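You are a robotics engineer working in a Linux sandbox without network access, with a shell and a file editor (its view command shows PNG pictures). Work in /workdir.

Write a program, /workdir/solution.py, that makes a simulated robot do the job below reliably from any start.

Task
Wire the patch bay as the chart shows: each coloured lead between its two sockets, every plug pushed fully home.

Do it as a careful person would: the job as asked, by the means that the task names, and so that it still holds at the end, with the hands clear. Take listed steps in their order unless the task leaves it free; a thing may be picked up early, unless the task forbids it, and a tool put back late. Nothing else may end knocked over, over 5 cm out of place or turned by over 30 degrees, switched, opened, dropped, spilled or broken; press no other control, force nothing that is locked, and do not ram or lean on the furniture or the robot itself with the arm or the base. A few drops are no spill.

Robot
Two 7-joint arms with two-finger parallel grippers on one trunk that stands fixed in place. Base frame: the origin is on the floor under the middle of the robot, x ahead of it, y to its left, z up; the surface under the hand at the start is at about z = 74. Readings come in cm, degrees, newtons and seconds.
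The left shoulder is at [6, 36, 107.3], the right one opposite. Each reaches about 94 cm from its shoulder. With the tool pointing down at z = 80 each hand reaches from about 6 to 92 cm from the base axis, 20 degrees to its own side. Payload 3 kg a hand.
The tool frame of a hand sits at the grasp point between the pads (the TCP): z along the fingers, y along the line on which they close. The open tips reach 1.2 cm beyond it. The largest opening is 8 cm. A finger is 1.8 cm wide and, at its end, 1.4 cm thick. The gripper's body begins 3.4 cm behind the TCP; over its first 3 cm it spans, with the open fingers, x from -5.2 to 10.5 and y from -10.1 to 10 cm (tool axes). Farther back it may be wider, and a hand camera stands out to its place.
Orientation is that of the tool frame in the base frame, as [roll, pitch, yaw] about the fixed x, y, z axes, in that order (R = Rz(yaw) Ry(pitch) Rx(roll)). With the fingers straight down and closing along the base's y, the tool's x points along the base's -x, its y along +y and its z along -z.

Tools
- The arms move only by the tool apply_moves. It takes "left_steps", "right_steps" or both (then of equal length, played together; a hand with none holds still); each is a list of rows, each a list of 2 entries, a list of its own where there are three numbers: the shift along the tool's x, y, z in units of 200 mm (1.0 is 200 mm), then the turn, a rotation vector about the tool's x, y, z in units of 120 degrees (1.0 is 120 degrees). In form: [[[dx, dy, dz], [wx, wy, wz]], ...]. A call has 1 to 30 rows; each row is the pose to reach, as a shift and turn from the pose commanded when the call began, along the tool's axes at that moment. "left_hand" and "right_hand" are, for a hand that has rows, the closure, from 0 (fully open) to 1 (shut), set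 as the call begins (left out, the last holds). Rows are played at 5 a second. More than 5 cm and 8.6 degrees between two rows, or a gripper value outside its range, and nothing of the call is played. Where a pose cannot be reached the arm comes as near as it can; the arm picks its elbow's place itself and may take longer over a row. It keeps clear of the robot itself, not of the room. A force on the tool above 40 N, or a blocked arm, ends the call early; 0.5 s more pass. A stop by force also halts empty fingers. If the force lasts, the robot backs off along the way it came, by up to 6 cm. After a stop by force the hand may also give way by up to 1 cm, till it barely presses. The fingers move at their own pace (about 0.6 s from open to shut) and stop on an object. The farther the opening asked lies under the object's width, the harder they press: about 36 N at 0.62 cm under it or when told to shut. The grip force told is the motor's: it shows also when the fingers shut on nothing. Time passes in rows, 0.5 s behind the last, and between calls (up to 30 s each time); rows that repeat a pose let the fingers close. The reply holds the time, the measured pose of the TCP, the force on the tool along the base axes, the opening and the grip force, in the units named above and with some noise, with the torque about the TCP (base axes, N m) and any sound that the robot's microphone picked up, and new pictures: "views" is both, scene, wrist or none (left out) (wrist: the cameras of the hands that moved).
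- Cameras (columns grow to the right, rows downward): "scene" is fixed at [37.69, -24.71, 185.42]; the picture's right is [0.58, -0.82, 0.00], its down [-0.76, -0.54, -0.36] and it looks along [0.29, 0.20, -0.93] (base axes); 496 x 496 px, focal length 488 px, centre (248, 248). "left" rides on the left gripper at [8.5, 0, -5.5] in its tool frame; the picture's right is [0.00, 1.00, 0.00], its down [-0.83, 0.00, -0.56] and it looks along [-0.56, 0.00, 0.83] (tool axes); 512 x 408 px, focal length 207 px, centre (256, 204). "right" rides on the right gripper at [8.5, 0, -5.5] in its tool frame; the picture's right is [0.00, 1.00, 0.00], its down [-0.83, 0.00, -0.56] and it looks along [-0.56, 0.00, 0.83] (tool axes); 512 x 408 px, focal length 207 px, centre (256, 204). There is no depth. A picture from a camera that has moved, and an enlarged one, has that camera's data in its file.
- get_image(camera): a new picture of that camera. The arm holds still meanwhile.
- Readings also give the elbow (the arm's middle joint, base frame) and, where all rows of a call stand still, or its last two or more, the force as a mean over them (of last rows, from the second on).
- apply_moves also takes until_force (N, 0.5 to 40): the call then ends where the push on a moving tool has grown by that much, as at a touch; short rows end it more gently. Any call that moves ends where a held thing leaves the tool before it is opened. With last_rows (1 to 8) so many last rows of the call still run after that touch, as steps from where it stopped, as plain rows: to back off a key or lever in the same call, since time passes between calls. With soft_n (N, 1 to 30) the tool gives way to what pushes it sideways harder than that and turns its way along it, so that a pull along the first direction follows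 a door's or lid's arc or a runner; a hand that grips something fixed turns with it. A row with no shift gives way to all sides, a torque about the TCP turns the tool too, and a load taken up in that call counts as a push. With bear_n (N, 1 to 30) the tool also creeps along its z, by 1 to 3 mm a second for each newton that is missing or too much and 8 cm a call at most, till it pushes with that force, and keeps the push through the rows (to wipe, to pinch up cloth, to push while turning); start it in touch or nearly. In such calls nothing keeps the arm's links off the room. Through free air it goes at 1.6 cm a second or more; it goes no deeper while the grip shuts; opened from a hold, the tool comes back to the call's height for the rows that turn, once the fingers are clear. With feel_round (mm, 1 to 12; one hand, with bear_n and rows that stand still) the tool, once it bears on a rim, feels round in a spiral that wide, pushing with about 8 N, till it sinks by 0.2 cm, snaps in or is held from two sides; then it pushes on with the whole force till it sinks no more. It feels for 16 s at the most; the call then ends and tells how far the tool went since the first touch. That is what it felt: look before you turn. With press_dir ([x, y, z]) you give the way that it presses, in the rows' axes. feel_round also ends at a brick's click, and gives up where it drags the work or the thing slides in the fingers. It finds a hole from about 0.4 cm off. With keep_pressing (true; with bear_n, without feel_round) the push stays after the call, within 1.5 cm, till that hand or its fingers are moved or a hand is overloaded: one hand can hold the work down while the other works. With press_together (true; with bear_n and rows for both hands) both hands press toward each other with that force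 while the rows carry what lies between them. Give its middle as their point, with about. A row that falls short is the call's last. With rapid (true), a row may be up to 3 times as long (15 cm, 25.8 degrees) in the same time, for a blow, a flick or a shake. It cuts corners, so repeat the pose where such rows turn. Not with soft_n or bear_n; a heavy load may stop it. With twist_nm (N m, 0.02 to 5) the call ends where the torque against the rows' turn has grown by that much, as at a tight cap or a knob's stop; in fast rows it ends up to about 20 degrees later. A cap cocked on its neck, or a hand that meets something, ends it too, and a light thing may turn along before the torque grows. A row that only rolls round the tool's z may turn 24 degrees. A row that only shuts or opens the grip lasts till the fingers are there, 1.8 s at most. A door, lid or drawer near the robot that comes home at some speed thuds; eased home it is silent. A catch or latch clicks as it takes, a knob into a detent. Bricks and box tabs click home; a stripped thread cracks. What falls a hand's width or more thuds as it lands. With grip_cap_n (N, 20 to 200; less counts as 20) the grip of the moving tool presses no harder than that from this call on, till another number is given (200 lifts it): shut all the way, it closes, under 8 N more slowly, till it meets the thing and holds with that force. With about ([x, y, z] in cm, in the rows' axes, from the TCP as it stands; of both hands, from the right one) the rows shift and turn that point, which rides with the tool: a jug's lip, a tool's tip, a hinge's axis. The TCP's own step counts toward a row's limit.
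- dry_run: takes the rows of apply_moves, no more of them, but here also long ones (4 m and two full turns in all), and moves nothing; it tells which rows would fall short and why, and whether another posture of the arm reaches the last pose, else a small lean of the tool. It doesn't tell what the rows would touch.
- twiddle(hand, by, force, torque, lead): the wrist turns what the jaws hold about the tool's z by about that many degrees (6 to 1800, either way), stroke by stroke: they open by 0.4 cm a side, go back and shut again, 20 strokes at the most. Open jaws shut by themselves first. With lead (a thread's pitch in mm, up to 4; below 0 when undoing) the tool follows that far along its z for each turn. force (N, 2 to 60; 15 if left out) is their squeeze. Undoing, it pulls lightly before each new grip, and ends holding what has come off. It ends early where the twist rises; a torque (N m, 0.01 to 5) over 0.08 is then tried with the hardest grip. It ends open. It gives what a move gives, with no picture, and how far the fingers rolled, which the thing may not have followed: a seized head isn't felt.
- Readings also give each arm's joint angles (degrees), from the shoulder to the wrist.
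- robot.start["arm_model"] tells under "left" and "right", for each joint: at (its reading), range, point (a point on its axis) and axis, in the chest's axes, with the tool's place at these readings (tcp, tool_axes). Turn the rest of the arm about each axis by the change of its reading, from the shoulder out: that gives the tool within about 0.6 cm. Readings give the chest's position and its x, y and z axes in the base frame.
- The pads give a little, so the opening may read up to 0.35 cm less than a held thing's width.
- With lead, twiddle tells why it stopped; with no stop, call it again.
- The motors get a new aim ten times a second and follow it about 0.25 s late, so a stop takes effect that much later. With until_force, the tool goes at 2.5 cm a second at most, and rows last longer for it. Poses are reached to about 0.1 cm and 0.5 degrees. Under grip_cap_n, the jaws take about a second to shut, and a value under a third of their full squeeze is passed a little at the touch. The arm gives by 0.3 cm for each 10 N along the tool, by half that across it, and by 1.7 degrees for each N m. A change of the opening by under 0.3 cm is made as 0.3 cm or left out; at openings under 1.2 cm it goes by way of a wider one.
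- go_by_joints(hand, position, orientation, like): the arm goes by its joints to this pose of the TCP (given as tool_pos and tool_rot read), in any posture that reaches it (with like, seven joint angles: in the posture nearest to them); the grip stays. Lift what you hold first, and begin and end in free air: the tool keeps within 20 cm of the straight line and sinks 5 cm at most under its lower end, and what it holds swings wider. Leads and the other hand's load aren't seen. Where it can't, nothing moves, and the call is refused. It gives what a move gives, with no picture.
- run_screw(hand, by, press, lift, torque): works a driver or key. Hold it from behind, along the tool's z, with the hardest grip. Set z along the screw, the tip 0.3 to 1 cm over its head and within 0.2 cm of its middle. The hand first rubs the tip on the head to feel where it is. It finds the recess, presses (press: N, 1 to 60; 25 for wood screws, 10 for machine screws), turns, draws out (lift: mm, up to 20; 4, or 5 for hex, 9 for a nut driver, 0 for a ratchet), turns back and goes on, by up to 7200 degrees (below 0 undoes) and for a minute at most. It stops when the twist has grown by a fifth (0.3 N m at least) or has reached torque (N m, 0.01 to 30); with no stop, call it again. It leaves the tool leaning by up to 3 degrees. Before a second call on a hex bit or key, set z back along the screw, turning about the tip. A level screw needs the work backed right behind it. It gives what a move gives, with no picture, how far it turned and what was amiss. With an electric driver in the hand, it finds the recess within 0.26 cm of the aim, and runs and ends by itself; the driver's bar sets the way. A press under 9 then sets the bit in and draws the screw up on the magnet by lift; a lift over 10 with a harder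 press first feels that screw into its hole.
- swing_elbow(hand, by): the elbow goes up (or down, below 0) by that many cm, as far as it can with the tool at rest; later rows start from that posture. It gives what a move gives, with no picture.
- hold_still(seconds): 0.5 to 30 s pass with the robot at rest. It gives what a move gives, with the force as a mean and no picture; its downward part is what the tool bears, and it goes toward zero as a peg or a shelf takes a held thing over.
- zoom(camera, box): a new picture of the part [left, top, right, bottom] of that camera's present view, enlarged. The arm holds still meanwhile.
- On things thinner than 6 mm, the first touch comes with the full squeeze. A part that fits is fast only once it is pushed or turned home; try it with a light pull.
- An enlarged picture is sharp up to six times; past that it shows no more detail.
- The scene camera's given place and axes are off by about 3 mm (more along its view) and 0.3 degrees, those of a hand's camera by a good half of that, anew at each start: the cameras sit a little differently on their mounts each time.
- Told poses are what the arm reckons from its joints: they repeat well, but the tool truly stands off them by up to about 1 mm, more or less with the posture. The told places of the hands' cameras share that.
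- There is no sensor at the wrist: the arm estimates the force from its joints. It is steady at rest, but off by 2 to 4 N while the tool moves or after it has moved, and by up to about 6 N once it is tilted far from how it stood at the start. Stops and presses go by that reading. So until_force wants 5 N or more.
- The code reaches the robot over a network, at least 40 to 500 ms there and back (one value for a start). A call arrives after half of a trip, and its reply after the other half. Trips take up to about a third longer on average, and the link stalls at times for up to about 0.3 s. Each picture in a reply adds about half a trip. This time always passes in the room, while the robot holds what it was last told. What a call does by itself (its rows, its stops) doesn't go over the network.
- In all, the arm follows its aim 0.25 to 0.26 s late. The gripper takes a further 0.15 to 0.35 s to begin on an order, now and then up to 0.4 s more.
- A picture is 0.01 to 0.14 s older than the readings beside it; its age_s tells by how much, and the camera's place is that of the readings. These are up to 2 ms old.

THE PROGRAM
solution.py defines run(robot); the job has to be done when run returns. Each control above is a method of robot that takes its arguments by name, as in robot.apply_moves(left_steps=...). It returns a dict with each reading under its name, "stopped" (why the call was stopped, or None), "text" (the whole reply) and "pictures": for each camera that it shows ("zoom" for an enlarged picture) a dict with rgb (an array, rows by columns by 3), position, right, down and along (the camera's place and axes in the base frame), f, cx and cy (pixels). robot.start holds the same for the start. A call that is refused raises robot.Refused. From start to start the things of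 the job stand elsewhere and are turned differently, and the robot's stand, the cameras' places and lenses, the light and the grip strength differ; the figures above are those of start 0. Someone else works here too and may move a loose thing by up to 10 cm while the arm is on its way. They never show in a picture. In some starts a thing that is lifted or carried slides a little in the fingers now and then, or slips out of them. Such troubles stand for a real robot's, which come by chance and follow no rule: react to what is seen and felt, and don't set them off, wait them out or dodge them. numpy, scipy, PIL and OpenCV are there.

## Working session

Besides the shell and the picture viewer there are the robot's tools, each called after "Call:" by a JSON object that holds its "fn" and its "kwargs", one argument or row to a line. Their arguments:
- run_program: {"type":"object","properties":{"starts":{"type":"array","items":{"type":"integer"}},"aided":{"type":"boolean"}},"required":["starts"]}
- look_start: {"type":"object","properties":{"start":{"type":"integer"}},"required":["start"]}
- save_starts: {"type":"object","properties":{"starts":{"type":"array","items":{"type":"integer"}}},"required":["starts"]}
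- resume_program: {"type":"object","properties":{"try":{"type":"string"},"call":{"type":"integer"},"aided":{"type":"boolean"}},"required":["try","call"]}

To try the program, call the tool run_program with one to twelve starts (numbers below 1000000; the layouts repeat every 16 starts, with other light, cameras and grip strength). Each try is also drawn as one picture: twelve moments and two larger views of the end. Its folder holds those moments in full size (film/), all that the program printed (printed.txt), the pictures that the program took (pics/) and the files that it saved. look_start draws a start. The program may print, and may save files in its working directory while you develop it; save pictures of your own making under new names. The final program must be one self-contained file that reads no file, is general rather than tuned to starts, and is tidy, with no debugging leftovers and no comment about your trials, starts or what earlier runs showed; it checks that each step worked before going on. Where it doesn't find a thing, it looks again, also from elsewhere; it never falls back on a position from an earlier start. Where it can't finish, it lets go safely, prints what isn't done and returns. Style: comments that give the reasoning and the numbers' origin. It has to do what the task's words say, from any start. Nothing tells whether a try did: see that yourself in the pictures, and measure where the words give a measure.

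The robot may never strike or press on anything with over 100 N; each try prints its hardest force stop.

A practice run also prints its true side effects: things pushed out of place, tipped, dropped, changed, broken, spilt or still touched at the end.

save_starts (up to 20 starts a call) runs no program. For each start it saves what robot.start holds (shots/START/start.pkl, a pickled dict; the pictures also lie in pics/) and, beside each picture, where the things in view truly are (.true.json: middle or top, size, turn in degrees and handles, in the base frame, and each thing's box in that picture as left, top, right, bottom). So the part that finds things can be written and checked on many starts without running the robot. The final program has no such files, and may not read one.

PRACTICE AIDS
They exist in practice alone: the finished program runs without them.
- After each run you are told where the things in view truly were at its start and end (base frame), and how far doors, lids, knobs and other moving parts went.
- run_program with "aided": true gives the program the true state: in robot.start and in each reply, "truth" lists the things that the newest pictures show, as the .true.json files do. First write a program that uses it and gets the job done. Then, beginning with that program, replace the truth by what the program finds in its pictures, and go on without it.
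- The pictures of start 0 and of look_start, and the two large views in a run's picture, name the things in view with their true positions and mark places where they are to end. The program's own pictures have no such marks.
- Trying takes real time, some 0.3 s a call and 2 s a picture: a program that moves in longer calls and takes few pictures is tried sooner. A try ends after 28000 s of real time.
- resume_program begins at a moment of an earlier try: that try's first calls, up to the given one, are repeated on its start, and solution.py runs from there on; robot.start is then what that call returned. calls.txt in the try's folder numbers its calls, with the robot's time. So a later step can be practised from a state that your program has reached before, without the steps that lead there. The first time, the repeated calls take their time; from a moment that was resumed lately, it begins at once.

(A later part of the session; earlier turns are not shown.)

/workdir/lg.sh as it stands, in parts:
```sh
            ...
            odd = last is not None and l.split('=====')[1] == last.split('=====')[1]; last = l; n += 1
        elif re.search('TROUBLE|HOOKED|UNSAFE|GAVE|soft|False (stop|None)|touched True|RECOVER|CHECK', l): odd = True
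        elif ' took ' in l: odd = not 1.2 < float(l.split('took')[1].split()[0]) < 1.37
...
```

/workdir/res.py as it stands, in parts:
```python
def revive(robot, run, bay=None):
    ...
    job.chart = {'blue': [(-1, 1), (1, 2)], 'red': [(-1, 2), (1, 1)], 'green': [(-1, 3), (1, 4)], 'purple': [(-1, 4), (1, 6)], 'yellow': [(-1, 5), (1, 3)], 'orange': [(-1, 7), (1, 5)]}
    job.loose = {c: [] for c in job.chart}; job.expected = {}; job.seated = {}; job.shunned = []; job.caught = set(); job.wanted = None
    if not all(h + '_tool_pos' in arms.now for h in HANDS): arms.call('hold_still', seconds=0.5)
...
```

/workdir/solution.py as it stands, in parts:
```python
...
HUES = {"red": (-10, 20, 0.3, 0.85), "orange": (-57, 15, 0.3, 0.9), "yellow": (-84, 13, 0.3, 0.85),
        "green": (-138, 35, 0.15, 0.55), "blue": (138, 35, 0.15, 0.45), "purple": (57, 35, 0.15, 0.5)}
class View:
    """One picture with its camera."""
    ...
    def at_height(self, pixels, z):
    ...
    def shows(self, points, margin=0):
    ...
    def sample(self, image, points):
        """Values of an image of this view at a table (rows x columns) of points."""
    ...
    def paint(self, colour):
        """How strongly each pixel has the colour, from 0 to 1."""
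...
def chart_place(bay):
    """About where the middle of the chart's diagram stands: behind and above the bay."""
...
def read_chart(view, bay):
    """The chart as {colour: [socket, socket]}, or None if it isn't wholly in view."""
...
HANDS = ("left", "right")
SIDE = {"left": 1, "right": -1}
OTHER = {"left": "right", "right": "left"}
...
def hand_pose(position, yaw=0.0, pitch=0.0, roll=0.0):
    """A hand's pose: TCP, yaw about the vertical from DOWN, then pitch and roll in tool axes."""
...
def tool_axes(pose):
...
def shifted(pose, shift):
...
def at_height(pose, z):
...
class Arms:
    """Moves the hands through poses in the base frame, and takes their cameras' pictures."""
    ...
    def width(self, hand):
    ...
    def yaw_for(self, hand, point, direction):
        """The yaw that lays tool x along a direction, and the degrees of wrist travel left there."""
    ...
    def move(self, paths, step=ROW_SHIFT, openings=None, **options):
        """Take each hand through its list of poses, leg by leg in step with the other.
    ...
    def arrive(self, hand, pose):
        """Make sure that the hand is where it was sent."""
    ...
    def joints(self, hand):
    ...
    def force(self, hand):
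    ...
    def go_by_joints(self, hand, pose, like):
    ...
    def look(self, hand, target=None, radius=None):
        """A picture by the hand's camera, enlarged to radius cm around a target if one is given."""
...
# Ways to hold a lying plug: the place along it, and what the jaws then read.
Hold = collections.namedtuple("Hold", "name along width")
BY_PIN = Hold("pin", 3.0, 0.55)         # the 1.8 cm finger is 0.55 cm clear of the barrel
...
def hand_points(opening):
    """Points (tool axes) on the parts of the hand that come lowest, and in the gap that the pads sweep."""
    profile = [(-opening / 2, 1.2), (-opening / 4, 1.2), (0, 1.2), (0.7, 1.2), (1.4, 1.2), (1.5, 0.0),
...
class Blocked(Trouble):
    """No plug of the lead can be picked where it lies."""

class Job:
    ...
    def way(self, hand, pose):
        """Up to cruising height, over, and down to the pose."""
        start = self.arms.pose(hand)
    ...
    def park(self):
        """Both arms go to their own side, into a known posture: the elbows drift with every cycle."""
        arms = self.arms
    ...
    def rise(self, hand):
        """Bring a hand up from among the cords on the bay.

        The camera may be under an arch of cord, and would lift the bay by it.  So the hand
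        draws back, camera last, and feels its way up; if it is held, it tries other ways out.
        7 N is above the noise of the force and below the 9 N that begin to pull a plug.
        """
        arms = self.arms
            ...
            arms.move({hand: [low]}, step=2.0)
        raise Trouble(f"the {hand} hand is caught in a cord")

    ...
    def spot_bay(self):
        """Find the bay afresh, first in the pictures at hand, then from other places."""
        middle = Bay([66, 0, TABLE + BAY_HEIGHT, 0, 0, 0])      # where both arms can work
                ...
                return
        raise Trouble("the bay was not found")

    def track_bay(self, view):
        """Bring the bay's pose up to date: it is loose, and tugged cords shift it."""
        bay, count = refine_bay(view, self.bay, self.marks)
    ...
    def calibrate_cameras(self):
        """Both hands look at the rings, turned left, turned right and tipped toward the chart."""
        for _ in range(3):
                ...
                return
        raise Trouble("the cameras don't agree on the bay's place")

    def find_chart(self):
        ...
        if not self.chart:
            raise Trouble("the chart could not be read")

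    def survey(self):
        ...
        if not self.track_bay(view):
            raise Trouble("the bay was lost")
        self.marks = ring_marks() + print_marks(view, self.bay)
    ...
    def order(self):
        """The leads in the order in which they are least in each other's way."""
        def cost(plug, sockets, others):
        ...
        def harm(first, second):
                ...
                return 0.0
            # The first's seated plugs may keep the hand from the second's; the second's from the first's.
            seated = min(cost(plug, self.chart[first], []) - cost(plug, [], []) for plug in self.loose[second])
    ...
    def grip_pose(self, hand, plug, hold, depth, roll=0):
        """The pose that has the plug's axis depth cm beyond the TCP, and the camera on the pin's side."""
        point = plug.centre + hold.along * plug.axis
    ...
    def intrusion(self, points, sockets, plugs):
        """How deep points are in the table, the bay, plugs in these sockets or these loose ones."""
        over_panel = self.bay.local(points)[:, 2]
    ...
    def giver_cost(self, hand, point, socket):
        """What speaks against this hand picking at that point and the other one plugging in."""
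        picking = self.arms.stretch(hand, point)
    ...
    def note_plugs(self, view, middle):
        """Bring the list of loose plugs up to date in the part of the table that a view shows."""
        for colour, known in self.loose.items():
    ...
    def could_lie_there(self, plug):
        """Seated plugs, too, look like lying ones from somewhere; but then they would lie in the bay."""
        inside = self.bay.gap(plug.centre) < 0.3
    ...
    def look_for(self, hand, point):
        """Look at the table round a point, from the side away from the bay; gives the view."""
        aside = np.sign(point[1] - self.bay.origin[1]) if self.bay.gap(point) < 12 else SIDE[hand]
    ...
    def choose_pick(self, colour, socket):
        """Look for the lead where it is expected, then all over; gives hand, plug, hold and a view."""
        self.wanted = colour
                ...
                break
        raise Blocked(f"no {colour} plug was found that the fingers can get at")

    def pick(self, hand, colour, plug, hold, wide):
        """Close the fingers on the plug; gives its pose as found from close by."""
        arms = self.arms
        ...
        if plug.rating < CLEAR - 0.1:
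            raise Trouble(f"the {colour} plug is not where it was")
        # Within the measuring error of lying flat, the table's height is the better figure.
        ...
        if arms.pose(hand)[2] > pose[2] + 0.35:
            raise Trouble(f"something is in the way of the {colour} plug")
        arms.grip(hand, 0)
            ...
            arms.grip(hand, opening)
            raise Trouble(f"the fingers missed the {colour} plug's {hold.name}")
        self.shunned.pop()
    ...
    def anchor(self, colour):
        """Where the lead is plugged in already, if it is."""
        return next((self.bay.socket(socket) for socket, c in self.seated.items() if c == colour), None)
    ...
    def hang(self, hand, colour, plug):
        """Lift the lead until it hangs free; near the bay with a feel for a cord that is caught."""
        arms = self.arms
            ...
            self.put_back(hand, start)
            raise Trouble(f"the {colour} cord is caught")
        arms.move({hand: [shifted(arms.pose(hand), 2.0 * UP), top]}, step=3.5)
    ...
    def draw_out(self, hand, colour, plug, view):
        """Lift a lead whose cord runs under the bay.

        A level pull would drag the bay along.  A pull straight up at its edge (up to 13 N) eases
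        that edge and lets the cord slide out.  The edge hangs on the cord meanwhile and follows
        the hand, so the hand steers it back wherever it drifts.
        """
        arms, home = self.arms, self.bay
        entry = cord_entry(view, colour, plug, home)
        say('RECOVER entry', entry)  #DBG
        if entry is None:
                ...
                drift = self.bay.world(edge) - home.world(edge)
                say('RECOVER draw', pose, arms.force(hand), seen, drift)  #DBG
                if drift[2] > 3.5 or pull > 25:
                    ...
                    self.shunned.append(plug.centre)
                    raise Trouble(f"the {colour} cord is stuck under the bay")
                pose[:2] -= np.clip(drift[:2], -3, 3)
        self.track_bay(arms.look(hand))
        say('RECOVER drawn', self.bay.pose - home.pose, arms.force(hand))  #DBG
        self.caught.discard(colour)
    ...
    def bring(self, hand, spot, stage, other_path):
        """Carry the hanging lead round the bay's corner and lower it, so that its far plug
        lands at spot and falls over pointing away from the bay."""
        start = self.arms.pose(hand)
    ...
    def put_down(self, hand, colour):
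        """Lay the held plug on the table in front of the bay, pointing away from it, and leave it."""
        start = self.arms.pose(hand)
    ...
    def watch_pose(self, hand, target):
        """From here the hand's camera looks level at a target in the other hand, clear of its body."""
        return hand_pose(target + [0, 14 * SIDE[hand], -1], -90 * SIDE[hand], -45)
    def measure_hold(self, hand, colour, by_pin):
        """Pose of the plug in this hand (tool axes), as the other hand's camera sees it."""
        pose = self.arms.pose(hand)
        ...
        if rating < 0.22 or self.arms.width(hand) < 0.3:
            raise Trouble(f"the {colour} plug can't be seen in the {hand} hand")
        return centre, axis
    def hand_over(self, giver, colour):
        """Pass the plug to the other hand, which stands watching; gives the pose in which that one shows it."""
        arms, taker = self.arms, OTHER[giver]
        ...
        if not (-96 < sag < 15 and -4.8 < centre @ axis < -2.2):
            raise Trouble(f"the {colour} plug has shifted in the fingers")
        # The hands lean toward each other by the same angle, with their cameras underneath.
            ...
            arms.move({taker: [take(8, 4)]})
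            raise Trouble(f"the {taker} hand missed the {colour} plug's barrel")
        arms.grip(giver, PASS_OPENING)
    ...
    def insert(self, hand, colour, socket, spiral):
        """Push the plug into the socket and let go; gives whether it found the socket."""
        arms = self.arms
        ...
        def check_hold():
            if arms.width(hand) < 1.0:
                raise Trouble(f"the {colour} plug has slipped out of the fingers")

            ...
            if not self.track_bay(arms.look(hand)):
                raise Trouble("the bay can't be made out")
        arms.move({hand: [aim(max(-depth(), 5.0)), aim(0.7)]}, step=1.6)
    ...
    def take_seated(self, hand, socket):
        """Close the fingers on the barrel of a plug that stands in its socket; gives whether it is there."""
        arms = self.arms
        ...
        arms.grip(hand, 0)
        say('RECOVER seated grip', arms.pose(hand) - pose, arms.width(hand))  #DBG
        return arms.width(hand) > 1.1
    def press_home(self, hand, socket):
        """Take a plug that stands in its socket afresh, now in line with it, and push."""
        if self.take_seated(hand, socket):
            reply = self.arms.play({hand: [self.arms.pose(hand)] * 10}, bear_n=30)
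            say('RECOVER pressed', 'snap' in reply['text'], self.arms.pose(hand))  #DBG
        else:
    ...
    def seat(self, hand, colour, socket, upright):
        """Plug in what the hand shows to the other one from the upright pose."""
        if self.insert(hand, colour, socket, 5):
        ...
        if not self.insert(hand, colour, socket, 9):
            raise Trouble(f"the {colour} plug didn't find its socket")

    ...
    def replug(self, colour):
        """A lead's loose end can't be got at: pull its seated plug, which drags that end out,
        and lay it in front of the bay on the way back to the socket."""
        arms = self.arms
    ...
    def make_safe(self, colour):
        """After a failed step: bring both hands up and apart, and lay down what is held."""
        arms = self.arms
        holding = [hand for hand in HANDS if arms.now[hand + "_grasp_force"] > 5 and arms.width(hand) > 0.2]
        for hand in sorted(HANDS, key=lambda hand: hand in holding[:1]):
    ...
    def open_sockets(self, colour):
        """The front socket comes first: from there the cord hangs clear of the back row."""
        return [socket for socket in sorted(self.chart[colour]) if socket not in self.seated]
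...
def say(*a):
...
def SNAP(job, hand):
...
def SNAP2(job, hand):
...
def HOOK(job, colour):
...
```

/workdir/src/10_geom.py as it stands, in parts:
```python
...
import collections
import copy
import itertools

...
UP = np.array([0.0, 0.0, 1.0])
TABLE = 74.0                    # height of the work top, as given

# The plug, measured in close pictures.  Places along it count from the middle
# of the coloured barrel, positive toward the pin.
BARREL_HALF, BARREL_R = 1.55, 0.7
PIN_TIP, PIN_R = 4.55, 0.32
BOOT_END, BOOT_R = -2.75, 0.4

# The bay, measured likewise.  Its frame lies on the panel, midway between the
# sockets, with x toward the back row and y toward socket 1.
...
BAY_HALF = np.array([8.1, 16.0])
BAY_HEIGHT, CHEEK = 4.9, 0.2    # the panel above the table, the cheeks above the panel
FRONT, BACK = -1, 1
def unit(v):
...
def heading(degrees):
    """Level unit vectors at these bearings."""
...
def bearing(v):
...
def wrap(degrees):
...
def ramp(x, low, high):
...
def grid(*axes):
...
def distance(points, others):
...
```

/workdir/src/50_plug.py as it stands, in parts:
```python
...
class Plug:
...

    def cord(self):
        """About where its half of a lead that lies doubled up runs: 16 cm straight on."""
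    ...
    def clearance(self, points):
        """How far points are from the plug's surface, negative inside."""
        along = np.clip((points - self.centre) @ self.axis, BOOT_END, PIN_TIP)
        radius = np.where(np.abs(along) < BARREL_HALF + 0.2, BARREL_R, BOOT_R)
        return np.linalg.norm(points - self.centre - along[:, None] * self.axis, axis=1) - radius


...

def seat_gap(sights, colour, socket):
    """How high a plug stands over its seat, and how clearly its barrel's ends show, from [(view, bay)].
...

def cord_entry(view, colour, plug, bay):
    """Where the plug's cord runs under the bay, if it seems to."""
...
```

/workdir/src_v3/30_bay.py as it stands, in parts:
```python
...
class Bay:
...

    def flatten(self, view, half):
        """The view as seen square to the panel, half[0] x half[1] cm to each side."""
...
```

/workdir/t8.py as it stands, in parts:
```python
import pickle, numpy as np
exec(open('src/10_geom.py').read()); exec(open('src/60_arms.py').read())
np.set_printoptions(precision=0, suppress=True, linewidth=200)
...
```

```bash
cd /workdir && python - <<'EOF'
p='src/50_plug.py'; s=open(p).read()
def rep(a,b,n=1):
    global s
    assert s.count(a)==n,(a,s.count(a))
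    s=s.replace(a,b)
a=s.index('def seat_gap('); b=s.index('def cord_entry(')
s=s[:a]+'''def barrel_top(view, bay, colour, socket):
    """Height over the panel of the edge between a standing plug's barrel and boot; None if it is hidden."""
    mouth, up = bay.socket(socket), bay.axes[:, 2]
    gauge = PlugGauge(view, colour, mouth, 0.08)
    heights = np.arange(SEATED_TOP - 0.4, SEATED_TOP + 3.0, 0.02)
    # The edge that shows is the near side of the boot's foot.
    toward = view.eye - mouth
    edge = mouth + BOOT_R * unit(toward - (toward @ up) * up) + heights[:, None] * up

    def layers(start, end, aside):
        axis = np.tile(up, (len(edge), 1))
        return np.array([gauge.probe(edge, axis, np.linspace(start, end, 4), across)
                         for across in (-aside, 0, aside)])

    barrel, boot = layers(-0.7, -0.1, 0.3), layers(0.15, 0.7, 0.15)
    coloured = barrel[..., 0].mean(2).min(0) - boot[..., 0].mean(2).max(0)
    plain = np.maximum(coloured, 0) * ramp(barrel[1, :, :, 1].mean(1) - boot[1, :, :, 1].max(1), 0.0, 0.3)
    step = (layers(-0.1, -0.02, 0.15) - layers(0.02, 0.1, 0.15))[..., 1].mean((0, 2))
    best = (plain * step).argmax()
    return heights[best] if plain[best] > 0.3 else None


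'''+s[b:]
rep('''        """How far points are from the plug's surface, negative inside."""
        along = np.clip((points - self.centre) @ self.axis, BOOT_END, PIN_TIP)
        radius = np.where(np.abs(along) < BARREL_HALF + 0.2, BARREL_R, BOOT_R)
        return np.linalg.norm(points - self.centre - along[:, None] * self.axis, axis=1) - radius
''','''        """How far points that come from above stay from the plug's surface, negative inside."""
        along = np.clip((points - self.centre) @ self.axis, BOOT_END, PIN_TIP)
        radius = np.where(np.abs(along) < BARREL_HALF + 0.2, BARREL_R, BOOT_R)
        offset = points - self.centre - along[:, None] * self.axis
        offset[:, 2] = np.maximum(offset[:, 2], 0)
        return np.linalg.norm(offset, axis=1) - radius
''')
open(p,'w').write(s)
p='src/10_geom.py'; s=open(p).read()
rep('''BOOT_END, BOOT_R = -2.75, 0.4
''','''BOOT_END, BOOT_R = -2.75, 0.4
SEATED_TOP = 3.24               # the barrel's rear end above the panel, when the plug is fully home
''')
open(p,'w').write(s)
EOF
cat > src/70_job.py <<'EOF'

# ------------------------------------------------------------------ the job

CRUISE = 98.0       # TCP height at which the fingers clear the cords that stand on the bay
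ARCH = 94.0         # TCP height at which the camera's top is above the highest arch a cord can make
HANG = 120.0        # TCP height at which a lead (33 cm of cord and a plug) hangs free
REACH = 77.0        # from the shoulder with the tool down; about 80 is the very limit
NEAR_X = 38.0       # leads are put down no nearer than this: the table ends at about 30
TETHER = 24.0       # how far from its seated plug a lead's other end may be laid: 33 cm less the sag
PALM = -3.6         # tool z of the hand's underside, found by touch
PUSH = 27.0         # a socket's spring gives at 16 to 20 N
CLEAR = 0.45        # rating of a plug in plain view; clutter stays under it

PICK_OPENING = 2.1  # leaves 0.4 cm each side of a barrel, and the fingers fit between two plugs
PASS_OPENING = 5.0  # wide enough to look between the fingers
PARKED = [-12, -22, 12, 150, 6, 51, -49]    # joint angles from which a whole cycle stays off their ends

# Costs by which picks are compared; an easy one costs about 7.
TIGHT = 4.0         # a hold that intrudes by 0.5 cm, which uses up the margin
DETOUR = 20.0       # the lead can only be laid somewhere better, to be picked again
HOPELESS = 100.0

# Ways to hold a plug: the place along it, and what the jaws then read.
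Hold = collections.namedtuple("Hold", "name along width")
BY_PIN = Hold("pin", 3.0, 0.55)         # the 1.8 cm finger is 0.55 cm clear of the barrel
BY_BARREL = Hold("barrel", 0.0, 1.3)    # bears a pull; the smooth pin slips at 10 N
BY_CORD = Hold("cord", -3.9, 0.35)      # just behind the boot, where it still runs straight
END_ON = Hold("barrel", -1.1, 1.3)      # for plugging in; leaves the cord room under the palm


def hand_points(opening):
    """Points (tool axes) on the parts of the hand that come lowest, and in the gap that the pads sweep."""
    profile = [(out, 1.2) for out in (-opening / 2, -opening / 4, 0, 0.35, 0.7, 1.05, 1.4)]
    profile += [(1.5, 0.0), (2.6, -1.5), (2.6, PALM)]
    fingers = [[x, sign * (opening / 2 + out), z]
               for x in (-0.9, -0.3, 0.3, 0.9) for sign in (-1, 1) for out, z in profile]
    body = grid([-3.2, -1.6, 0, 1.6, 3.2], np.linspace(-10, 10, 17), [PALM])
    middle = grid([-5.2, 6.5, 8.5, 10.5], [-2, 0, 2], [PALM])       # the rear box and the camera
    return np.vstack([fingers, body, middle])


class Blocked(Trouble):
    """No plug of the lead can be picked where it lies."""


class Job:
    def __init__(self, robot):
        self.arms = Arms(robot)
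        self.scene = View(robot.start["pictures"]["scene"])
        self.bay = None
        self.marks = ring_marks()
        self.chart = None
        self.loose = {}         # colour: its plugs, as last seen lying about
        self.expected = {}      # colour: where to look for it first
        self.caught = set()     # colours whose cords run under the bay
        self.shunned = []       # places of picks that failed
        self.holds = {}         # hand: how it last took a plug
        self.seated = {}        # socket: colour
        self.proud = {}         # socket: how far its plug was last seen to stand out

    # ---- getting about

    def parking(self, hand):
        return hand_pose([46, 36 * SIDE[hand], CRUISE + 3], -45 * SIDE[hand])

    def way(self, hand, pose):
        """Up to cruising height, over, and down to the pose."""
        start = self.arms.pose(hand)
        if np.linalg.norm((pose - start)[:2]) < 1.0:
            return [pose]
        return [at_height(end, max(end[2], CRUISE - 2)) for end in (start, pose)] + [pose]

    def travel(self, hand, pose, opening=None):
        """Send a hand to a pose; the other makes room if it is within one and a half hands' widths."""
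        paths = {hand: self.way(hand, pose)}
        other = OTHER[hand]
        if SIDE[other] * (self.arms.pose(other)[1] - pose[1]) < 28:
            away = self.parking(other)
            away[1] = SIDE[other] * max(36, SIDE[other] * pose[1] + 30)
            paths[other] = self.way(other, away)[:2]
        self.arms.move(paths, openings=None if opening is None else {hand: opening})

    def park(self):
        """Both arms go to their own side, into a known posture: the elbows drift with every cycle."""
        arms = self.arms
        for hand in sorted(HANDS, key=lambda hand: SIDE[hand] * arms.pose(hand)[1]):
            if np.abs(arms.joints(hand) - PARKED).max() > 10:
                try:
                    arms.go_by_joints(hand, self.parking(hand), PARKED)
                except Trouble:
                    arms.move({hand: self.way(hand, self.parking(hand))})
                    arms.go_by_joints(hand, self.parking(hand), PARKED)

    def rise(self, hand):
        """Bring a hand up from among the cords on the bay.

        The camera may be under an arch of cord, and would lift the bay by it.  So the hand
        draws back, camera last, and feels its way up; if it is held, it tries other ways out.
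        7 N is above the noise of the force and below the 9 N that begin to pull a plug.
        """
        arms = self.arms
        start = arms.pose(hand)
        start = hand_pose([*start[:2], max(start[2], self.bay.origin[2] + 6.1)], start[3])
        # After a push the arm's aim lies below the hand, so the first lift can fall short.
        for _ in range(2):
            if arms.pose(hand)[2] > start[2] - 0.5 or arms.move({hand: [start]}, 0.8, until_force=7):
                break
        for draw, swing in ((5, 0), (5, 35), (0, 45), (5, -35), (0, -45), (8, 0), (-4, 0), (0, 0)):
            low = start + np.r_[draw * heading(start[3]), swing, 0, 0]
            arms.move({hand: [low]}, 2.0)
            if not arms.move({hand: [at_height(low, ARCH)]}, 0.8, until_force=7):
                arms.move({hand: [at_height(low, CRUISE + 3)]})
                return
            say('HOOKED', draw, swing, arms.pose(hand), arms.force(hand))  #DBG
            SNAP2(self, hand)  #DBG
            arms.move({hand: [low]}, 2.0)
        raise Trouble(f"the {hand} hand is caught in a cord")

    # ---- the first look round

    def spot_bay(self):
        """Find the bay afresh, first in the pictures at hand, then from other places."""
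        middle = Bay([66, 0, TABLE + BAY_HEIGHT, 0, 0, 0])      # where both arms can work
        if self.bay is None:
            fits = [search_bay(view, middle, self.marks) for view in self.arms.first_view.values()]
            bay, count = max(fits, key=lambda fit: fit[1])
            if count >= 13:
                self.bay = bay
                return
        for hand, x, y in (("left", 56, 4), ("right", 62, -10), ("left", 62, 14), ("right", 50, -4)):
            self.travel(hand, hand_pose([x, y, CRUISE + 3]), 8)
            bay, count = search_bay(self.arms.look(hand), Bay([x + 8, y, *middle.pose[2:]]), self.marks)
            if count >= 13:
                self.bay = bay
                return
        raise Trouble("the bay was not found")

    def track_bay(self, view):
        """Bring the bay's pose up to date: it is loose, and tugged cords shift it."""
        bay, count = refine_bay(view, self.bay, self.marks)
        if count < 10:
            found, more = search_bay(view, self.bay, self.marks)
            if more > count + 1:
                bay, count = found, more
        say('bay', bay.pose, count)  #DBG
        if count >= 6:
            self.bay = bay
        return count >= 6

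    def calibrate_cameras(self):
        """Both hands look at the rings, turned left, turned right and tipped toward the chart."""
        self.spot_bay()
        self.arms.camera_error = {hand: np.zeros(6) for hand in HANDS}
        views = []
        for back, yaw, pitch in ((4, -45, 0), (4, 45, 0), (17, 0, -35)):
            self.arms.move({hand: [hand_pose(self.bay.origin + [-back, 13.5 * SIDE[hand], 18], yaw, pitch)]
                            for hand in HANDS}, openings=dict.fromkeys(HANDS, 8))
            views += [(hand, self.arms.look(hand)) for hand in HANDS]
        errors, self.bay, misfit = calibrate(views, self.bay)
        say('calib', errors, self.bay.pose, misfit)  #DBG
        if misfit > 0.2:
            raise Trouble("the cameras don't agree on the bay's place")
        self.arms.camera_error = errors

    def find_chart(self):
        chart = read_chart(self.scene, self.bay)
        for hand, back, aside, height in (("left", 17, 13, 18), ("right", 17, 13, 18),
                                          ("left", 20, 0, 24), ("right", 12, 3, 26)):
            if not chart:
                self.travel(hand, hand_pose(self.bay.origin + [-back, aside * SIDE[hand], height], 0, -40), 8)
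                chart = read_chart(self.arms.look(hand, chart_place(self.bay), 20), self.bay)
        if not chart:
            raise Trouble("the chart could not be read")
        return chart

    def survey(self):
        """Find the bay, the chart and the leads."""
        self.calibrate_cameras()
        chart = self.find_chart()
        side_view = {hand: hand_pose([53, 30 * SIDE[hand] - 2, CRUISE + 2]) for hand in HANDS}
        # From here the whole panel shows in front of the fingers.
        self.arms.move({"left": [hand_pose(self.bay.origin + [-2, 0, 15], self.bay.yaw)],
                        "right": [shifted(side_view["right"], [0, min(self.bay.origin[1], 0), 0])]})
        view = self.arms.look("left", self.bay.origin, 13)
        if not self.track_bay(view):
            raise Trouble("the bay was lost")
        self.marks = ring_marks() + print_marks(view, self.bay)
        self.arms.move({hand: [side_view[hand]] for hand in HANDS})
        self.chart, self.loose = chart, {colour: [] for colour in chart}
        for hand in HANDS:
            middle = np.array([58, side_view[hand][1], TABLE])
            self.note_plugs(self.arms.look(hand, middle, 24), middle)
        for colour, plugs in self.loose.items():
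            if plugs:
                self.expected[colour] = max(plugs, key=lambda plug: plug.rating).centre
        say('chart', self.chart, len(self.marks))  #DBG
        for colour, plugs in self.loose.items(): say(colour, [(p.pose[[0, 1, 3]].round(1).tolist(), round(float(p.rating), 2)) for p in plugs])  #DBG

    def order(self):
        """The leads in the order in which they are least in each other's way."""
        def cost(plug, sockets, others):
            return self.best_grip("left", plug, BY_PIN, sockets, others)[0]

        def harm(first, second):
            firsts, seconds = self.loose[first], self.loose[second]
            if not firsts or not seconds:
                return 0.0
            # The first's seated plugs may keep the hand from the second's; the second's from the first's.
            seated = min(cost(plug, self.chart[first], []) - cost(plug, [], []) for plug in seconds)
            crowded = min(cost(plug, [], seconds) for plug in firsts)
            # The second's cord may lie across the first's plugs.
            cords = np.vstack([plug.cord() for plug in seconds])
            across = np.mean([distance(plug.points(), cords) < 2.0 for plug in firsts])
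            # If it runs under the bay, the hand has to rise at that edge, best before cords stand there.
            edge = cords[np.abs(self.bay.gap(cords) - 0.5) < 1.5]
            sockets = np.array([self.bay.socket(socket) for socket in self.chart[first]])
            rising = 0.5 + 3.0 * (1 - ramp(distance(edge, sockets), 7, 15)) if len(edge) else 0.0
            # Otherwise clear the table from the bay outward.
            farther = self.bay.gap(self.expected[first]) > self.bay.gap(self.expected[second])
            return 3.0 * (seated > 1) + 3.0 * (crowded > TIGHT) + 2.0 * across + rising + 0.1 * farther

        table = {pair: harm(*pair) for pair in itertools.permutations(self.chart, 2)}
        return list(min(itertools.permutations(self.chart),
                        key=lambda order: sum(table[pair] for pair in itertools.combinations(order, 2))))

    # ---- finding a plug and choosing how to take it

    def note_plugs(self, view, middle, wanted=None):
        """Bring the list of loose plugs up to date in the part of the table that a view shows."""
        for colour, known in self.loose.items():
            found = []
            if self.open_sockets(colour):
                # A dropped plug may also lie on a cord, lean on something or lie on the panel.
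                for height in (BARREL_R, 2.5, BAY_HEIGHT + BARREL_R):
                    found += [plug for plug in find_plugs(view, colour, middle, TABLE + height)
                              if plug.rating > CLEAR and self.could_lie_there(plug)]
                    if found or colour != wanted:
                        break
            self.loose[colour] = found + [plug for plug in known if not view.shows(plug.points()).all()
                                          and all(plug.apart(other) > 2 for other in found)]

    def could_lie_there(self, plug):
        """Seated plugs, too, look like lying ones from somewhere; but then they would lie in the bay."""
        inside = self.bay.gap(plug.centre) < 0.3
        on_top = plug.centre[2] > self.bay.origin[2]
        return inside == on_top and all(distance(plug.points(-1, 1), self.bay.socket(socket)[None]) > 1.2
                                        for socket in self.seated)

    def look_for(self, hand, colour, point):
        """Look at the table round a point, from the side away from the bay; gives the view."""
        aside = np.sign(point[1] - self.bay.origin[1]) if self.bay.gap(point) < 12 else SIDE[hand]
        if self.arms.stretch(hand, point + [0, 10 * aside, 0]) > REACH:
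            aside = SIDE[hand]
        self.travel(hand, hand_pose([point[0] - 1, point[1] + 10 * aside, CRUISE - 2]), PICK_OPENING)
        view = self.arms.look(hand, point + [2, 0, 0], 16)
        bay, count = refine_bay(view, self.bay, self.marks)
        if count >= 10:
            self.bay = bay
        self.note_plugs(view, point, colour)
        say('found', hand, [(p.pose.round(1).tolist(), round(float(p.rating), 2)) for p in self.loose[colour]])  #DBG
        return view

    def grip_pose(self, hand, plug, hold, depth, pitch=0, roll=0):
        """The pose that has the plug's axis depth cm beyond the TCP, and the camera on the pin's side."""
        point = plug.centre + hold.along * plug.axis
        # The hand follows a slanting plug only as far as it must to keep the barrel out of the pads.
        pitch += np.clip(plug.pose[4] - np.clip(plug.pose[4], -15, 8), -20, 20)
        pose = hand_pose(point, self.arms.yaw_for(hand, point, plug.axis)[0], pitch, roll)
        return shifted(pose, -depth * tool_axes(pose)[:, 2])

    def intrusion(self, points, sockets, plugs):
        """How deep points are in the table, the bay, plugs in these sockets or these loose ones."""
        over_panel = self.bay.local(points)[:, 2]
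        depths = [TABLE - points[:, 2], np.minimum(CHEEK + 0.1 - over_panel, 0.2 - self.bay.gap(points))]
        for socket in sockets:
            apart = np.linalg.norm((points - self.bay.socket(socket))[:, :2], axis=1)
            depths.append(np.minimum(BARREL_HALF - BOOT_END + 0.4 - over_panel, 1.4 - apart))
        depths += [0.4 - plug.clearance(points) for plug in plugs]
        return max(np.max(depths), 0.0)

    def best_grip(self, hand, plug, hold, sockets, others):
        """Cost, pose and opening of the best grip: a higher, leaning or narrower one may clear what is near."""
        others = [other for other in others if 1.0 < plug.apart(other) < 14]
        options = []
        for pitch, roll, play in itertools.product((0, -8), (0, -4, 4, -8, 8, -13, 13), (1.55, 0.75)):
            opening = hold.width + play
            points = hand_points(opening) @ tool_axes(self.grip_pose(hand, plug, hold, 0, pitch, roll)).T
            # The pads' ends are 1.2 cm beyond the TCP, so 0.95 is the last depth that holds.
            for depth in (0.62, 0.73, 0.84, 0.95):
                pose = self.grip_pose(hand, plug, hold, depth, pitch, roll)
                awkward = 2 * (depth - 0.62) + 0.04 * (abs(roll) - pitch) + 0.5 * (play < 1)
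                options.append((8 * self.intrusion(pose[:3] + points, sockets, others) + awkward, pose, opening))
            if options[0][0] == 0:
                break
        return min(options, key=lambda option: option[0])

    def plan_grip(self, hand, plug, hold):
        return self.best_grip(hand, plug, hold, self.seated, sum(self.loose.values(), []))

    def giver_cost(self, hand, point, colour):
        """What speaks against this hand picking at that point and the other one plugging in."""
        picking = self.arms.stretch(hand, point)
        plugging = self.arms.stretch(OTHER[hand], self.bay.socket(self.open_sockets(colour)[0]))
        return HOPELESS * (picking > REACH) + DETOUR * (plugging > REACH) + 0.1 * max(picking, plugging)

    def pick_cost(self, hand, colour, plug, hold, view):
        point = plug.centre + hold.along * plug.axis
        # Any lead's colour where the fingers come down means a cord in their way.
        sweep = grid(np.linspace(-0.9, 0.9, 5), np.linspace(-2.4, 2.4, 17))
        sweep = point + sweep[np.abs(sweep[:, 1]) > hold.width / 2 + 0.3] @ [plug.axis, np.cross(UP, plug.axis)]
        cords = max((view.sample(view.paint(c), sweep[None]) > 0.8).mean() for c in HUES)
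        failed = sum(np.linalg.norm(place - point) < 1.2 for place in self.shunned)
        grip = self.plan_grip(hand, plug, hold)[0]
        hopeless = grip > TIGHT or failed >= 2 or self.arms.yaw_for(hand, point, plug.axis)[1] < 5
        cost = grip + min(40 * cords, 3) + 10 * failed + 100 * max(0.55 - plug.rating, 0) + HOPELESS * hopeless
        if hold is BY_PIN and colour not in self.caught:
            return cost + self.giver_cost(hand, point, colour)
        stretch = self.arms.stretch(hand, point)
        return cost + DETOUR + {BY_BARREL: 1, BY_CORD: 3, BY_PIN: 9}[hold] + HOPELESS * (stretch > REACH) + 0.1 * stretch

    def choose_pick(self, colour):
        """Look for the lead where it is expected, then all over; gives hand, plug, hold and a view."""
        x, y, _ = self.bay.origin
        places = [np.array([px, y + dy, TABLE]) for px, dy in
                  ((45, 0), (62, 28), (62, -30), (43, 24), (43, -24), (x, 4), (x, -4), (72, 38), (72, -42))]
        anchor = self.anchor(colour)
        if anchor is not None:
            places = [place for place in places if np.linalg.norm(place - anchor) < 42]
        if colour in self.expected:
            places.sort(key=lambda place: np.linalg.norm(place - self.expected[colour]))
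            places.insert(0, self.expected[colour])
        best = HOPELESS, None
        for place in places:
            looker = min(HANDS, key=lambda hand: self.giver_cost(hand, place, colour))
            view = self.look_for(looker, colour, place)
            plugs = [plug for plug in self.loose[colour] if view.shows(plug.points()).all()]
            if anchor is None and any(cord_entry(view, colour, plug, self.bay) is not None for plug in plugs):
                self.caught.add(colour)
            for hand, plug, hold in itertools.product(HANDS, plugs, (BY_PIN, BY_BARREL, BY_CORD)):
                cost = self.pick_cost(hand, colour, plug, hold, view) + (hand != looker)
                if cost < 60: say('cost', round(cost, 1), hand, hold.name, plug.centre)  #DBG
                if cost < best[0]:
                    best = cost, (hand, plug, hold, view)
            if best[0] < DETOUR or sum(p.rating > 0.55 for p in self.loose[colour]) >= 1 + (anchor is None):
                break
        if best[1] is None:
            raise Blocked(f"no {colour} plug was found that the fingers can get at")
        return best[1]

    def pick(self, hand, colour, plug, hold, wide):
        """Close the fingers on the plug; gives its pose as found from close by."""
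        arms = self.arms
        self.expected[colour] = plug.centre
        self.shunned.append(plug.centre + hold.along * plug.axis)
        self.loose[colour] = [other for other in self.loose[colour] if plug.apart(other) > 1.0]
        above = self.grip_pose(hand, plug, BY_PIN, 11.0)
        self.travel(hand, shifted(above, -1.2 * plug.axis), PICK_OPENING)
        plug = fix_plug(wide, arms.look(hand, plug.centre + 0.9 * plug.axis, 5.5), colour, plug)
        say('fixed', plug.pose, plug.rating)  #DBG
        if plug.rating < CLEAR - 0.1:
            raise Trouble(f"the {colour} plug is not where it was")
        # Within the measuring error of lying flat, the table's height is the better figure.
        if (plug.centre + BY_PIN.along * plug.axis)[2] < TABLE + BARREL_R + 0.2 and plug.pose[4] > -15:
            plug = Plug(np.r_[plug.pose[:2], TABLE + BARREL_R, plug.pose[3], 0], plug.rating)
        cost, pose, opening = self.plan_grip(hand, plug, hold)
        pose[3] = above[3] + wrap(pose[3] - above[3])
        # Lower than 5 cm up the hand could meet the bay, had that been moved; so it feels its way.
        over = shifted(pose, 5.2 * UP)
        arms.move({hand: [shifted(pose, 7.0 * UP), over]}, 2.0, openings={hand: opening})
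        arms.arrive(hand, over)
        touched = arms.move({hand: [shifted(pose, z * UP) for z in (1.2, 0.9, 0.6, 0.3, 0)]}, 0.5, until_force=10)
        say('grip', hold.name, pose, round(cost, 2), round(opening, 1), 'touched', touched, arms.pose(hand)[2])  #DBG
        if touched and arms.pose(hand)[2] > pose[2] + 0.35:
            raise Trouble(f"something is in the way of the {colour} plug")
        self.take(hand, hold)
        say('width', arms.width(hand))  #DBG
        if not -0.15 < arms.width(hand) - hold.width < 0.25:
            arms.grip(hand, opening)
            raise Trouble(f"the fingers missed the {colour} plug's {hold.name}")
        self.shunned.pop()
        return plug

    def take(self, hand, hold):
        self.holds[hand] = hold
        self.arms.grip(hand, 0)

    def check_hold(self, hand, colour):
        if self.arms.width(hand) < self.holds[hand].width - 0.25:
            raise Trouble(f"the {colour} plug has slipped out of the fingers")

    # ---- carrying and laying down

    def anchor(self, colour):
        """Where the lead is plugged in already, if it is."""
        return next((self.bay.socket(socket) for socket, c in self.seated.items() if c == colour), None)

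    def free_spot(self, colour, wish, taken=()):
        """A place near the wished one, in front of the bay, that is clear of other leads."""
        clutter = [part for c, plugs in self.loose.items() if c != colour
                   for plug in plugs for part in (plug.points(), plug.cord())]
        clutter = np.vstack(clutter + [[place] for place in taken] + [[self.bay.origin]])
        anchor = self.anchor(colour)

        def cost(spot):
            lying = spot + np.arange(0, 9, 2)[:, None] * [1, 0, 0]
            taut = 0 if anchor is None else max(np.linalg.norm((spot - anchor)[:2]) - TETHER, 0)
            return (np.linalg.norm((spot[:2] - wish)) + 3 * max(8 - distance(lying, clutter), 0)
                    + 3 * max(13 - self.bay.gap(spot), 0) + 20 * taut)

        return min(grid(np.arange(NEAR_X, 60, 2), wish[1] + np.arange(-20, 21, 2), [TABLE]), key=cost)

    def hang(self, hand, colour, plug):
        """Lift the lead until it hangs free; near the bay with a feel for a cord that is caught."""
        arms = self.arms
        start = arms.pose(hand)
        top = hand_pose([*start[:2], HANG], start[3])
        if self.bay.gap(plug.cord()).min() < 5:
            # A tug of about 8 N would drag the bay.
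            if arms.move({hand: [shifted(start, 2 * UP), at_height(top, TABLE + 28)]}, 1.5, until_force=6):
                self.caught.add(colour)
                self.put_back(hand, start)
                raise Trouble(f"the {colour} cord is caught")
        arms.move({hand: [shifted(arms.pose(hand), 2.0 * UP), top]}, 3.5)
        self.check_hold(hand, colour)

    def draw_out(self, hand, colour, plug, view):
        """Lift a lead whose cord runs under the bay.

        A level pull would drag the bay along.  A pull straight up at its edge (up to 13 N) eases
        that edge and lets the cord slide out.  The edge hangs on the cord meanwhile and follows
        the hand, so the hand steers it back wherever it drifts.
        """
        arms, home = self.arms, self.bay
        entry = cord_entry(view, colour, plug, home)
        say('RECOVER entry', entry)  #DBG
        if entry is None:
            entry = min(plug.cord()[::-1], key=lambda point: max(home.gap(point), 0.5))
        start = arms.pose(hand)
        slack = (entry - start[:3]) * [1, 1, 0]
        # The pull tips the plug, which leaves the cord about 1.5 cm behind the fingers.
        outside = entry + 1.5 * home.outward(entry)
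        pose = hand_pose([*outside[:2], TABLE + max(0.8 * np.linalg.norm(slack), 8)], start[3])
        arms.move({hand: [shifted(start, 0.2 * slack + 4.5 * UP), pose]}, 2.0)
        edge = home.local(entry)[:2]
        while pose[2] < HANG:
            pose[2] = min(pose[2] + 3.5, HANG)
            arms.move({hand: [pose]}, 1.2)
            self.check_hold(hand, colour)
            pull = -arms.force(hand)[2]
            if pull > 4:
                self.track_bay(arms.look(hand))
                drift = self.bay.world(edge) - home.world(edge)
                say('RECOVER draw', pose, arms.force(hand), drift)  #DBG
                if drift[2] > 3.5 or pull > 25:
                    self.put_back(hand, start)
                    raise Trouble(f"the {colour} cord is stuck under the bay")
                pose[:2] -= np.clip(drift[:2], -3, 3)
        self.track_bay(arms.look(hand, self.bay.origin, 18))
        say('RECOVER drawn', self.bay.pose - home.pose, arms.force(hand))  #DBG
        self.caught.discard(colour)

    def bring(self, hand, spot, stage, other_path):
        """Carry the hanging lead round the bay's corner and lower it, so that its far plug
        lands at spot and falls over pointing away from the bay."""
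        start, other = self.arms.pose(hand), OTHER[hand]
        # The stiff cord comes down about 8 cm behind the fingers.
        over = hand_pose([spot[0] - 8, spot[1], HANG])
        corner = hand_pose([min(start[0], over[0] + 6), start[1], HANG])
        self.arms.move({hand: [corner, over, stage], other: [self.arms.pose(other), *other_path]},
                       3.5, openings={other: PASS_OPENING})

    def lay_out(self, hand, colour):
        """Lay a hanging lead along the front of the bay, where either hand can take one end."""
        start = self.arms.pose(hand)
        outward = np.array([0, SIDE[hand], 0])
        end = self.free_spot(colour, [max(self.bay.origin[0] - 23, NEAR_X + 3), self.bay.origin[1] + 15 * SIDE[hand]])
        # The far plug lands first and trails behind; 36 cm stretch the cord nearly straight.
        over = hand_pose([*(end - 36 * outward)[:2], HANG], -90 * SIDE[hand])
        low = hand_pose(end + 3.8 * UP, over[3])
        self.travel(hand, hand_pose([over[0], start[1], HANG], (start[3] + over[3]) / 2))
        self.travel(hand, over)
        self.arms.move({hand: [shifted(low, 22 * UP - 10 * outward), shifted(low, 3 * UP)]}, 3.5)
        self.release(hand, low)
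        self.loose[colour] = []
        self.expected[colour] = end if self.giver_cost(hand, end, colour) < DETOUR else end - 33 * outward

    def put_down(self, hand, colour):
        """Lay the held plug on the table in front of the bay, pointing away from it, and leave it."""
        anchor = self.anchor(colour)
        if anchor is None:
            wish = [max(self.bay.origin[0] - 25, NEAR_X + 3), self.arms.pose(hand)[1]]
            spot = self.free_spot(colour, wish, [self.expected[colour]])
        else:
            spot = self.free_spot(colour, anchor[:2] - [TETHER, 0])
        if self.holds[hand] is END_ON:
            # It hangs pin down: slanted, it can only fall over one way.
            low = hand_pose(spot + [5.0, 0, 4.6], 0, 40)
        else:
            low = hand_pose(spot + 2.0 * UP)
        self.travel(hand, shifted(low, 6 * UP))
        self.release(hand, low)
        self.expected[colour] = spot

    def put_back(self, hand, pose):
        self.arms.move({hand: [shifted(pose, 8 * UP)]})
        self.release(hand, shifted(pose, 2 * UP))

    def release(self, hand, low):
        self.arms.move({hand: [low]}, 0.5, until_force=8)
        self.arms.grip(hand, PASS_OPENING)
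        self.arms.move({hand: [shifted(low, 6 * UP), hand_pose([*low[:2], CRUISE + 3], low[3])]})

    # ---- the handover

    def watch_pose(self, hand, target):
        """From here the hand's camera looks level at a target in the other hand, clear of its body."""
        return hand_pose(target + [0, 14 * SIDE[hand], -1], -90 * SIDE[hand], -45)

    def measure_hold(self, hand, colour):
        """Pose of the plug in this hand (tool axes), as the other hand's camera sees it."""
        self.check_hold(hand, colour)
        pose, by_pin = self.arms.pose(hand), self.holds[hand] is BY_PIN
        middle = pose[:3] + tool_axes(pose) @ ([-2.0, 0, 2.6] if by_pin else [0, 0, 3.2])
        centre, axis, rating = held_plug(self.arms.look(OTHER[hand], middle, 4.5), colour,
                                         pose[:3], tool_axes(pose), by_pin)
        if rating < 0.22:
            raise Trouble(f"the {colour} plug can't be seen in the {hand} hand")
        return centre, axis

    def hand_over(self, giver, colour):
        """Pass the plug to the other hand, which stands watching; gives the pose in which that one shows it."""
        arms, taker = self.arms, OTHER[giver]
        centre, axis = self.measure_hold(giver, colour)
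        sag = np.degrees(np.arctan2(axis[2], axis[0]))
        if not (-70 < sag < 15 and -4.8 < centre @ axis < -2.2):
            raise Trouble(f"the {colour} plug has shifted in the fingers")
        # The hands lean toward each other by the same angle, with their cameras underneath.
        stage, watch = arms.pose(giver), arms.pose(taker)
        lean = -45 + sag / 2
        give = hand_pose(stage[:3] + [0, 2 * SIDE[giver], 0], -90 * SIDE[giver], lean)

        def reach(short, above):
            pose = hand_pose(give[:3] + tool_axes(give) @ (centre + (END_ON.along - short) * axis),
                             -90 * SIDE[taker], lean)
            return shifted(pose, -above * tool_axes(pose)[:, 0])

        # The taker comes from above, over the cord, once the giver's body has swung out of the way.
        arms.move({giver: [0.3 * stage + 0.7 * give, give],
                   taker: [at_height(watch, reach(8, 4)[2] + 1), reach(8, 4)]}, openings={taker: PICK_OPENING})
        arms.arrive(giver, give)
        give = arms.pose(giver)
        grasp = reach(0, -0.2)
        for opening in (PICK_OPENING, 1.8, 3.5):
            # The last stretch is sideways, so that the fingers' edges comb the cord off the barrel.
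            arms.move({taker: [reach(3, 2.2), reach(0, 2.0), grasp]}, 1.4, openings={taker: opening})
            arms.arrive(taker, grasp)
            self.take(taker, END_ON)
            say('took', arms.width(taker), arms.now[taker + '_force'], arms.now[giver + '_force'])  #DBG
            SNAP(self, taker)  #DBG
            # With the cord pinched beside it, the barrel would squirt out under the push.
            if abs(arms.width(taker) - END_ON.width) < 0.13:
                break
            arms.grip(taker, 3.5)
            arms.move({taker: [reach(0, 2.0), reach(3, 2.2)]}, 1.4)
        else:
            arms.move({taker: [reach(8, 4)]})
            raise Trouble(f"the {taker} hand missed the {colour} plug's barrel")
        arms.grip(giver, PASS_OPENING)
        upright = hand_pose(give[:3] + [0, 5 * SIDE[taker], 3])
        watch = self.watch_pose(giver, upright[:3] - 3.2 * UP)
        arms.move({giver: [shifted(give, -5 * tool_axes(give)[:, 2]), watch],
                   taker: [grasp, 0.7 * grasp + 0.3 * upright, upright]})
        return upright

    # ---- plugging in

    def insert(self, hand, colour, socket, spiral):
        """Push the plug into the socket and let go; gives whether it found the socket."""
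        arms = self.arms
        centre, axis = self.measure_hold(hand, colour)
        pitch = np.degrees(np.arctan2(axis[2], axis[0])) - 90
        if abs(pitch) > 15 or centre[2] < 0.3:
            raise Trouble(f"the {colour} plug has shifted in the fingers")
        tip = centre + PIN_TIP * axis

        def aim(height):
            pose = hand_pose(self.bay.socket(socket) + height * UP, self.bay.yaw, pitch)
            return shifted(pose, -tool_axes(pose) @ tip)

        def depth():
            pose = arms.pose(hand)
            return self.bay.socket(socket)[2] - (pose[:3] + tool_axes(pose) @ tip)[2]

        self.travel(hand, aim(7.0))
        if not self.track_bay(arms.look(hand)):
            arms.move({hand: [aim(13.0)]})
            if not self.track_bay(arms.look(hand)):
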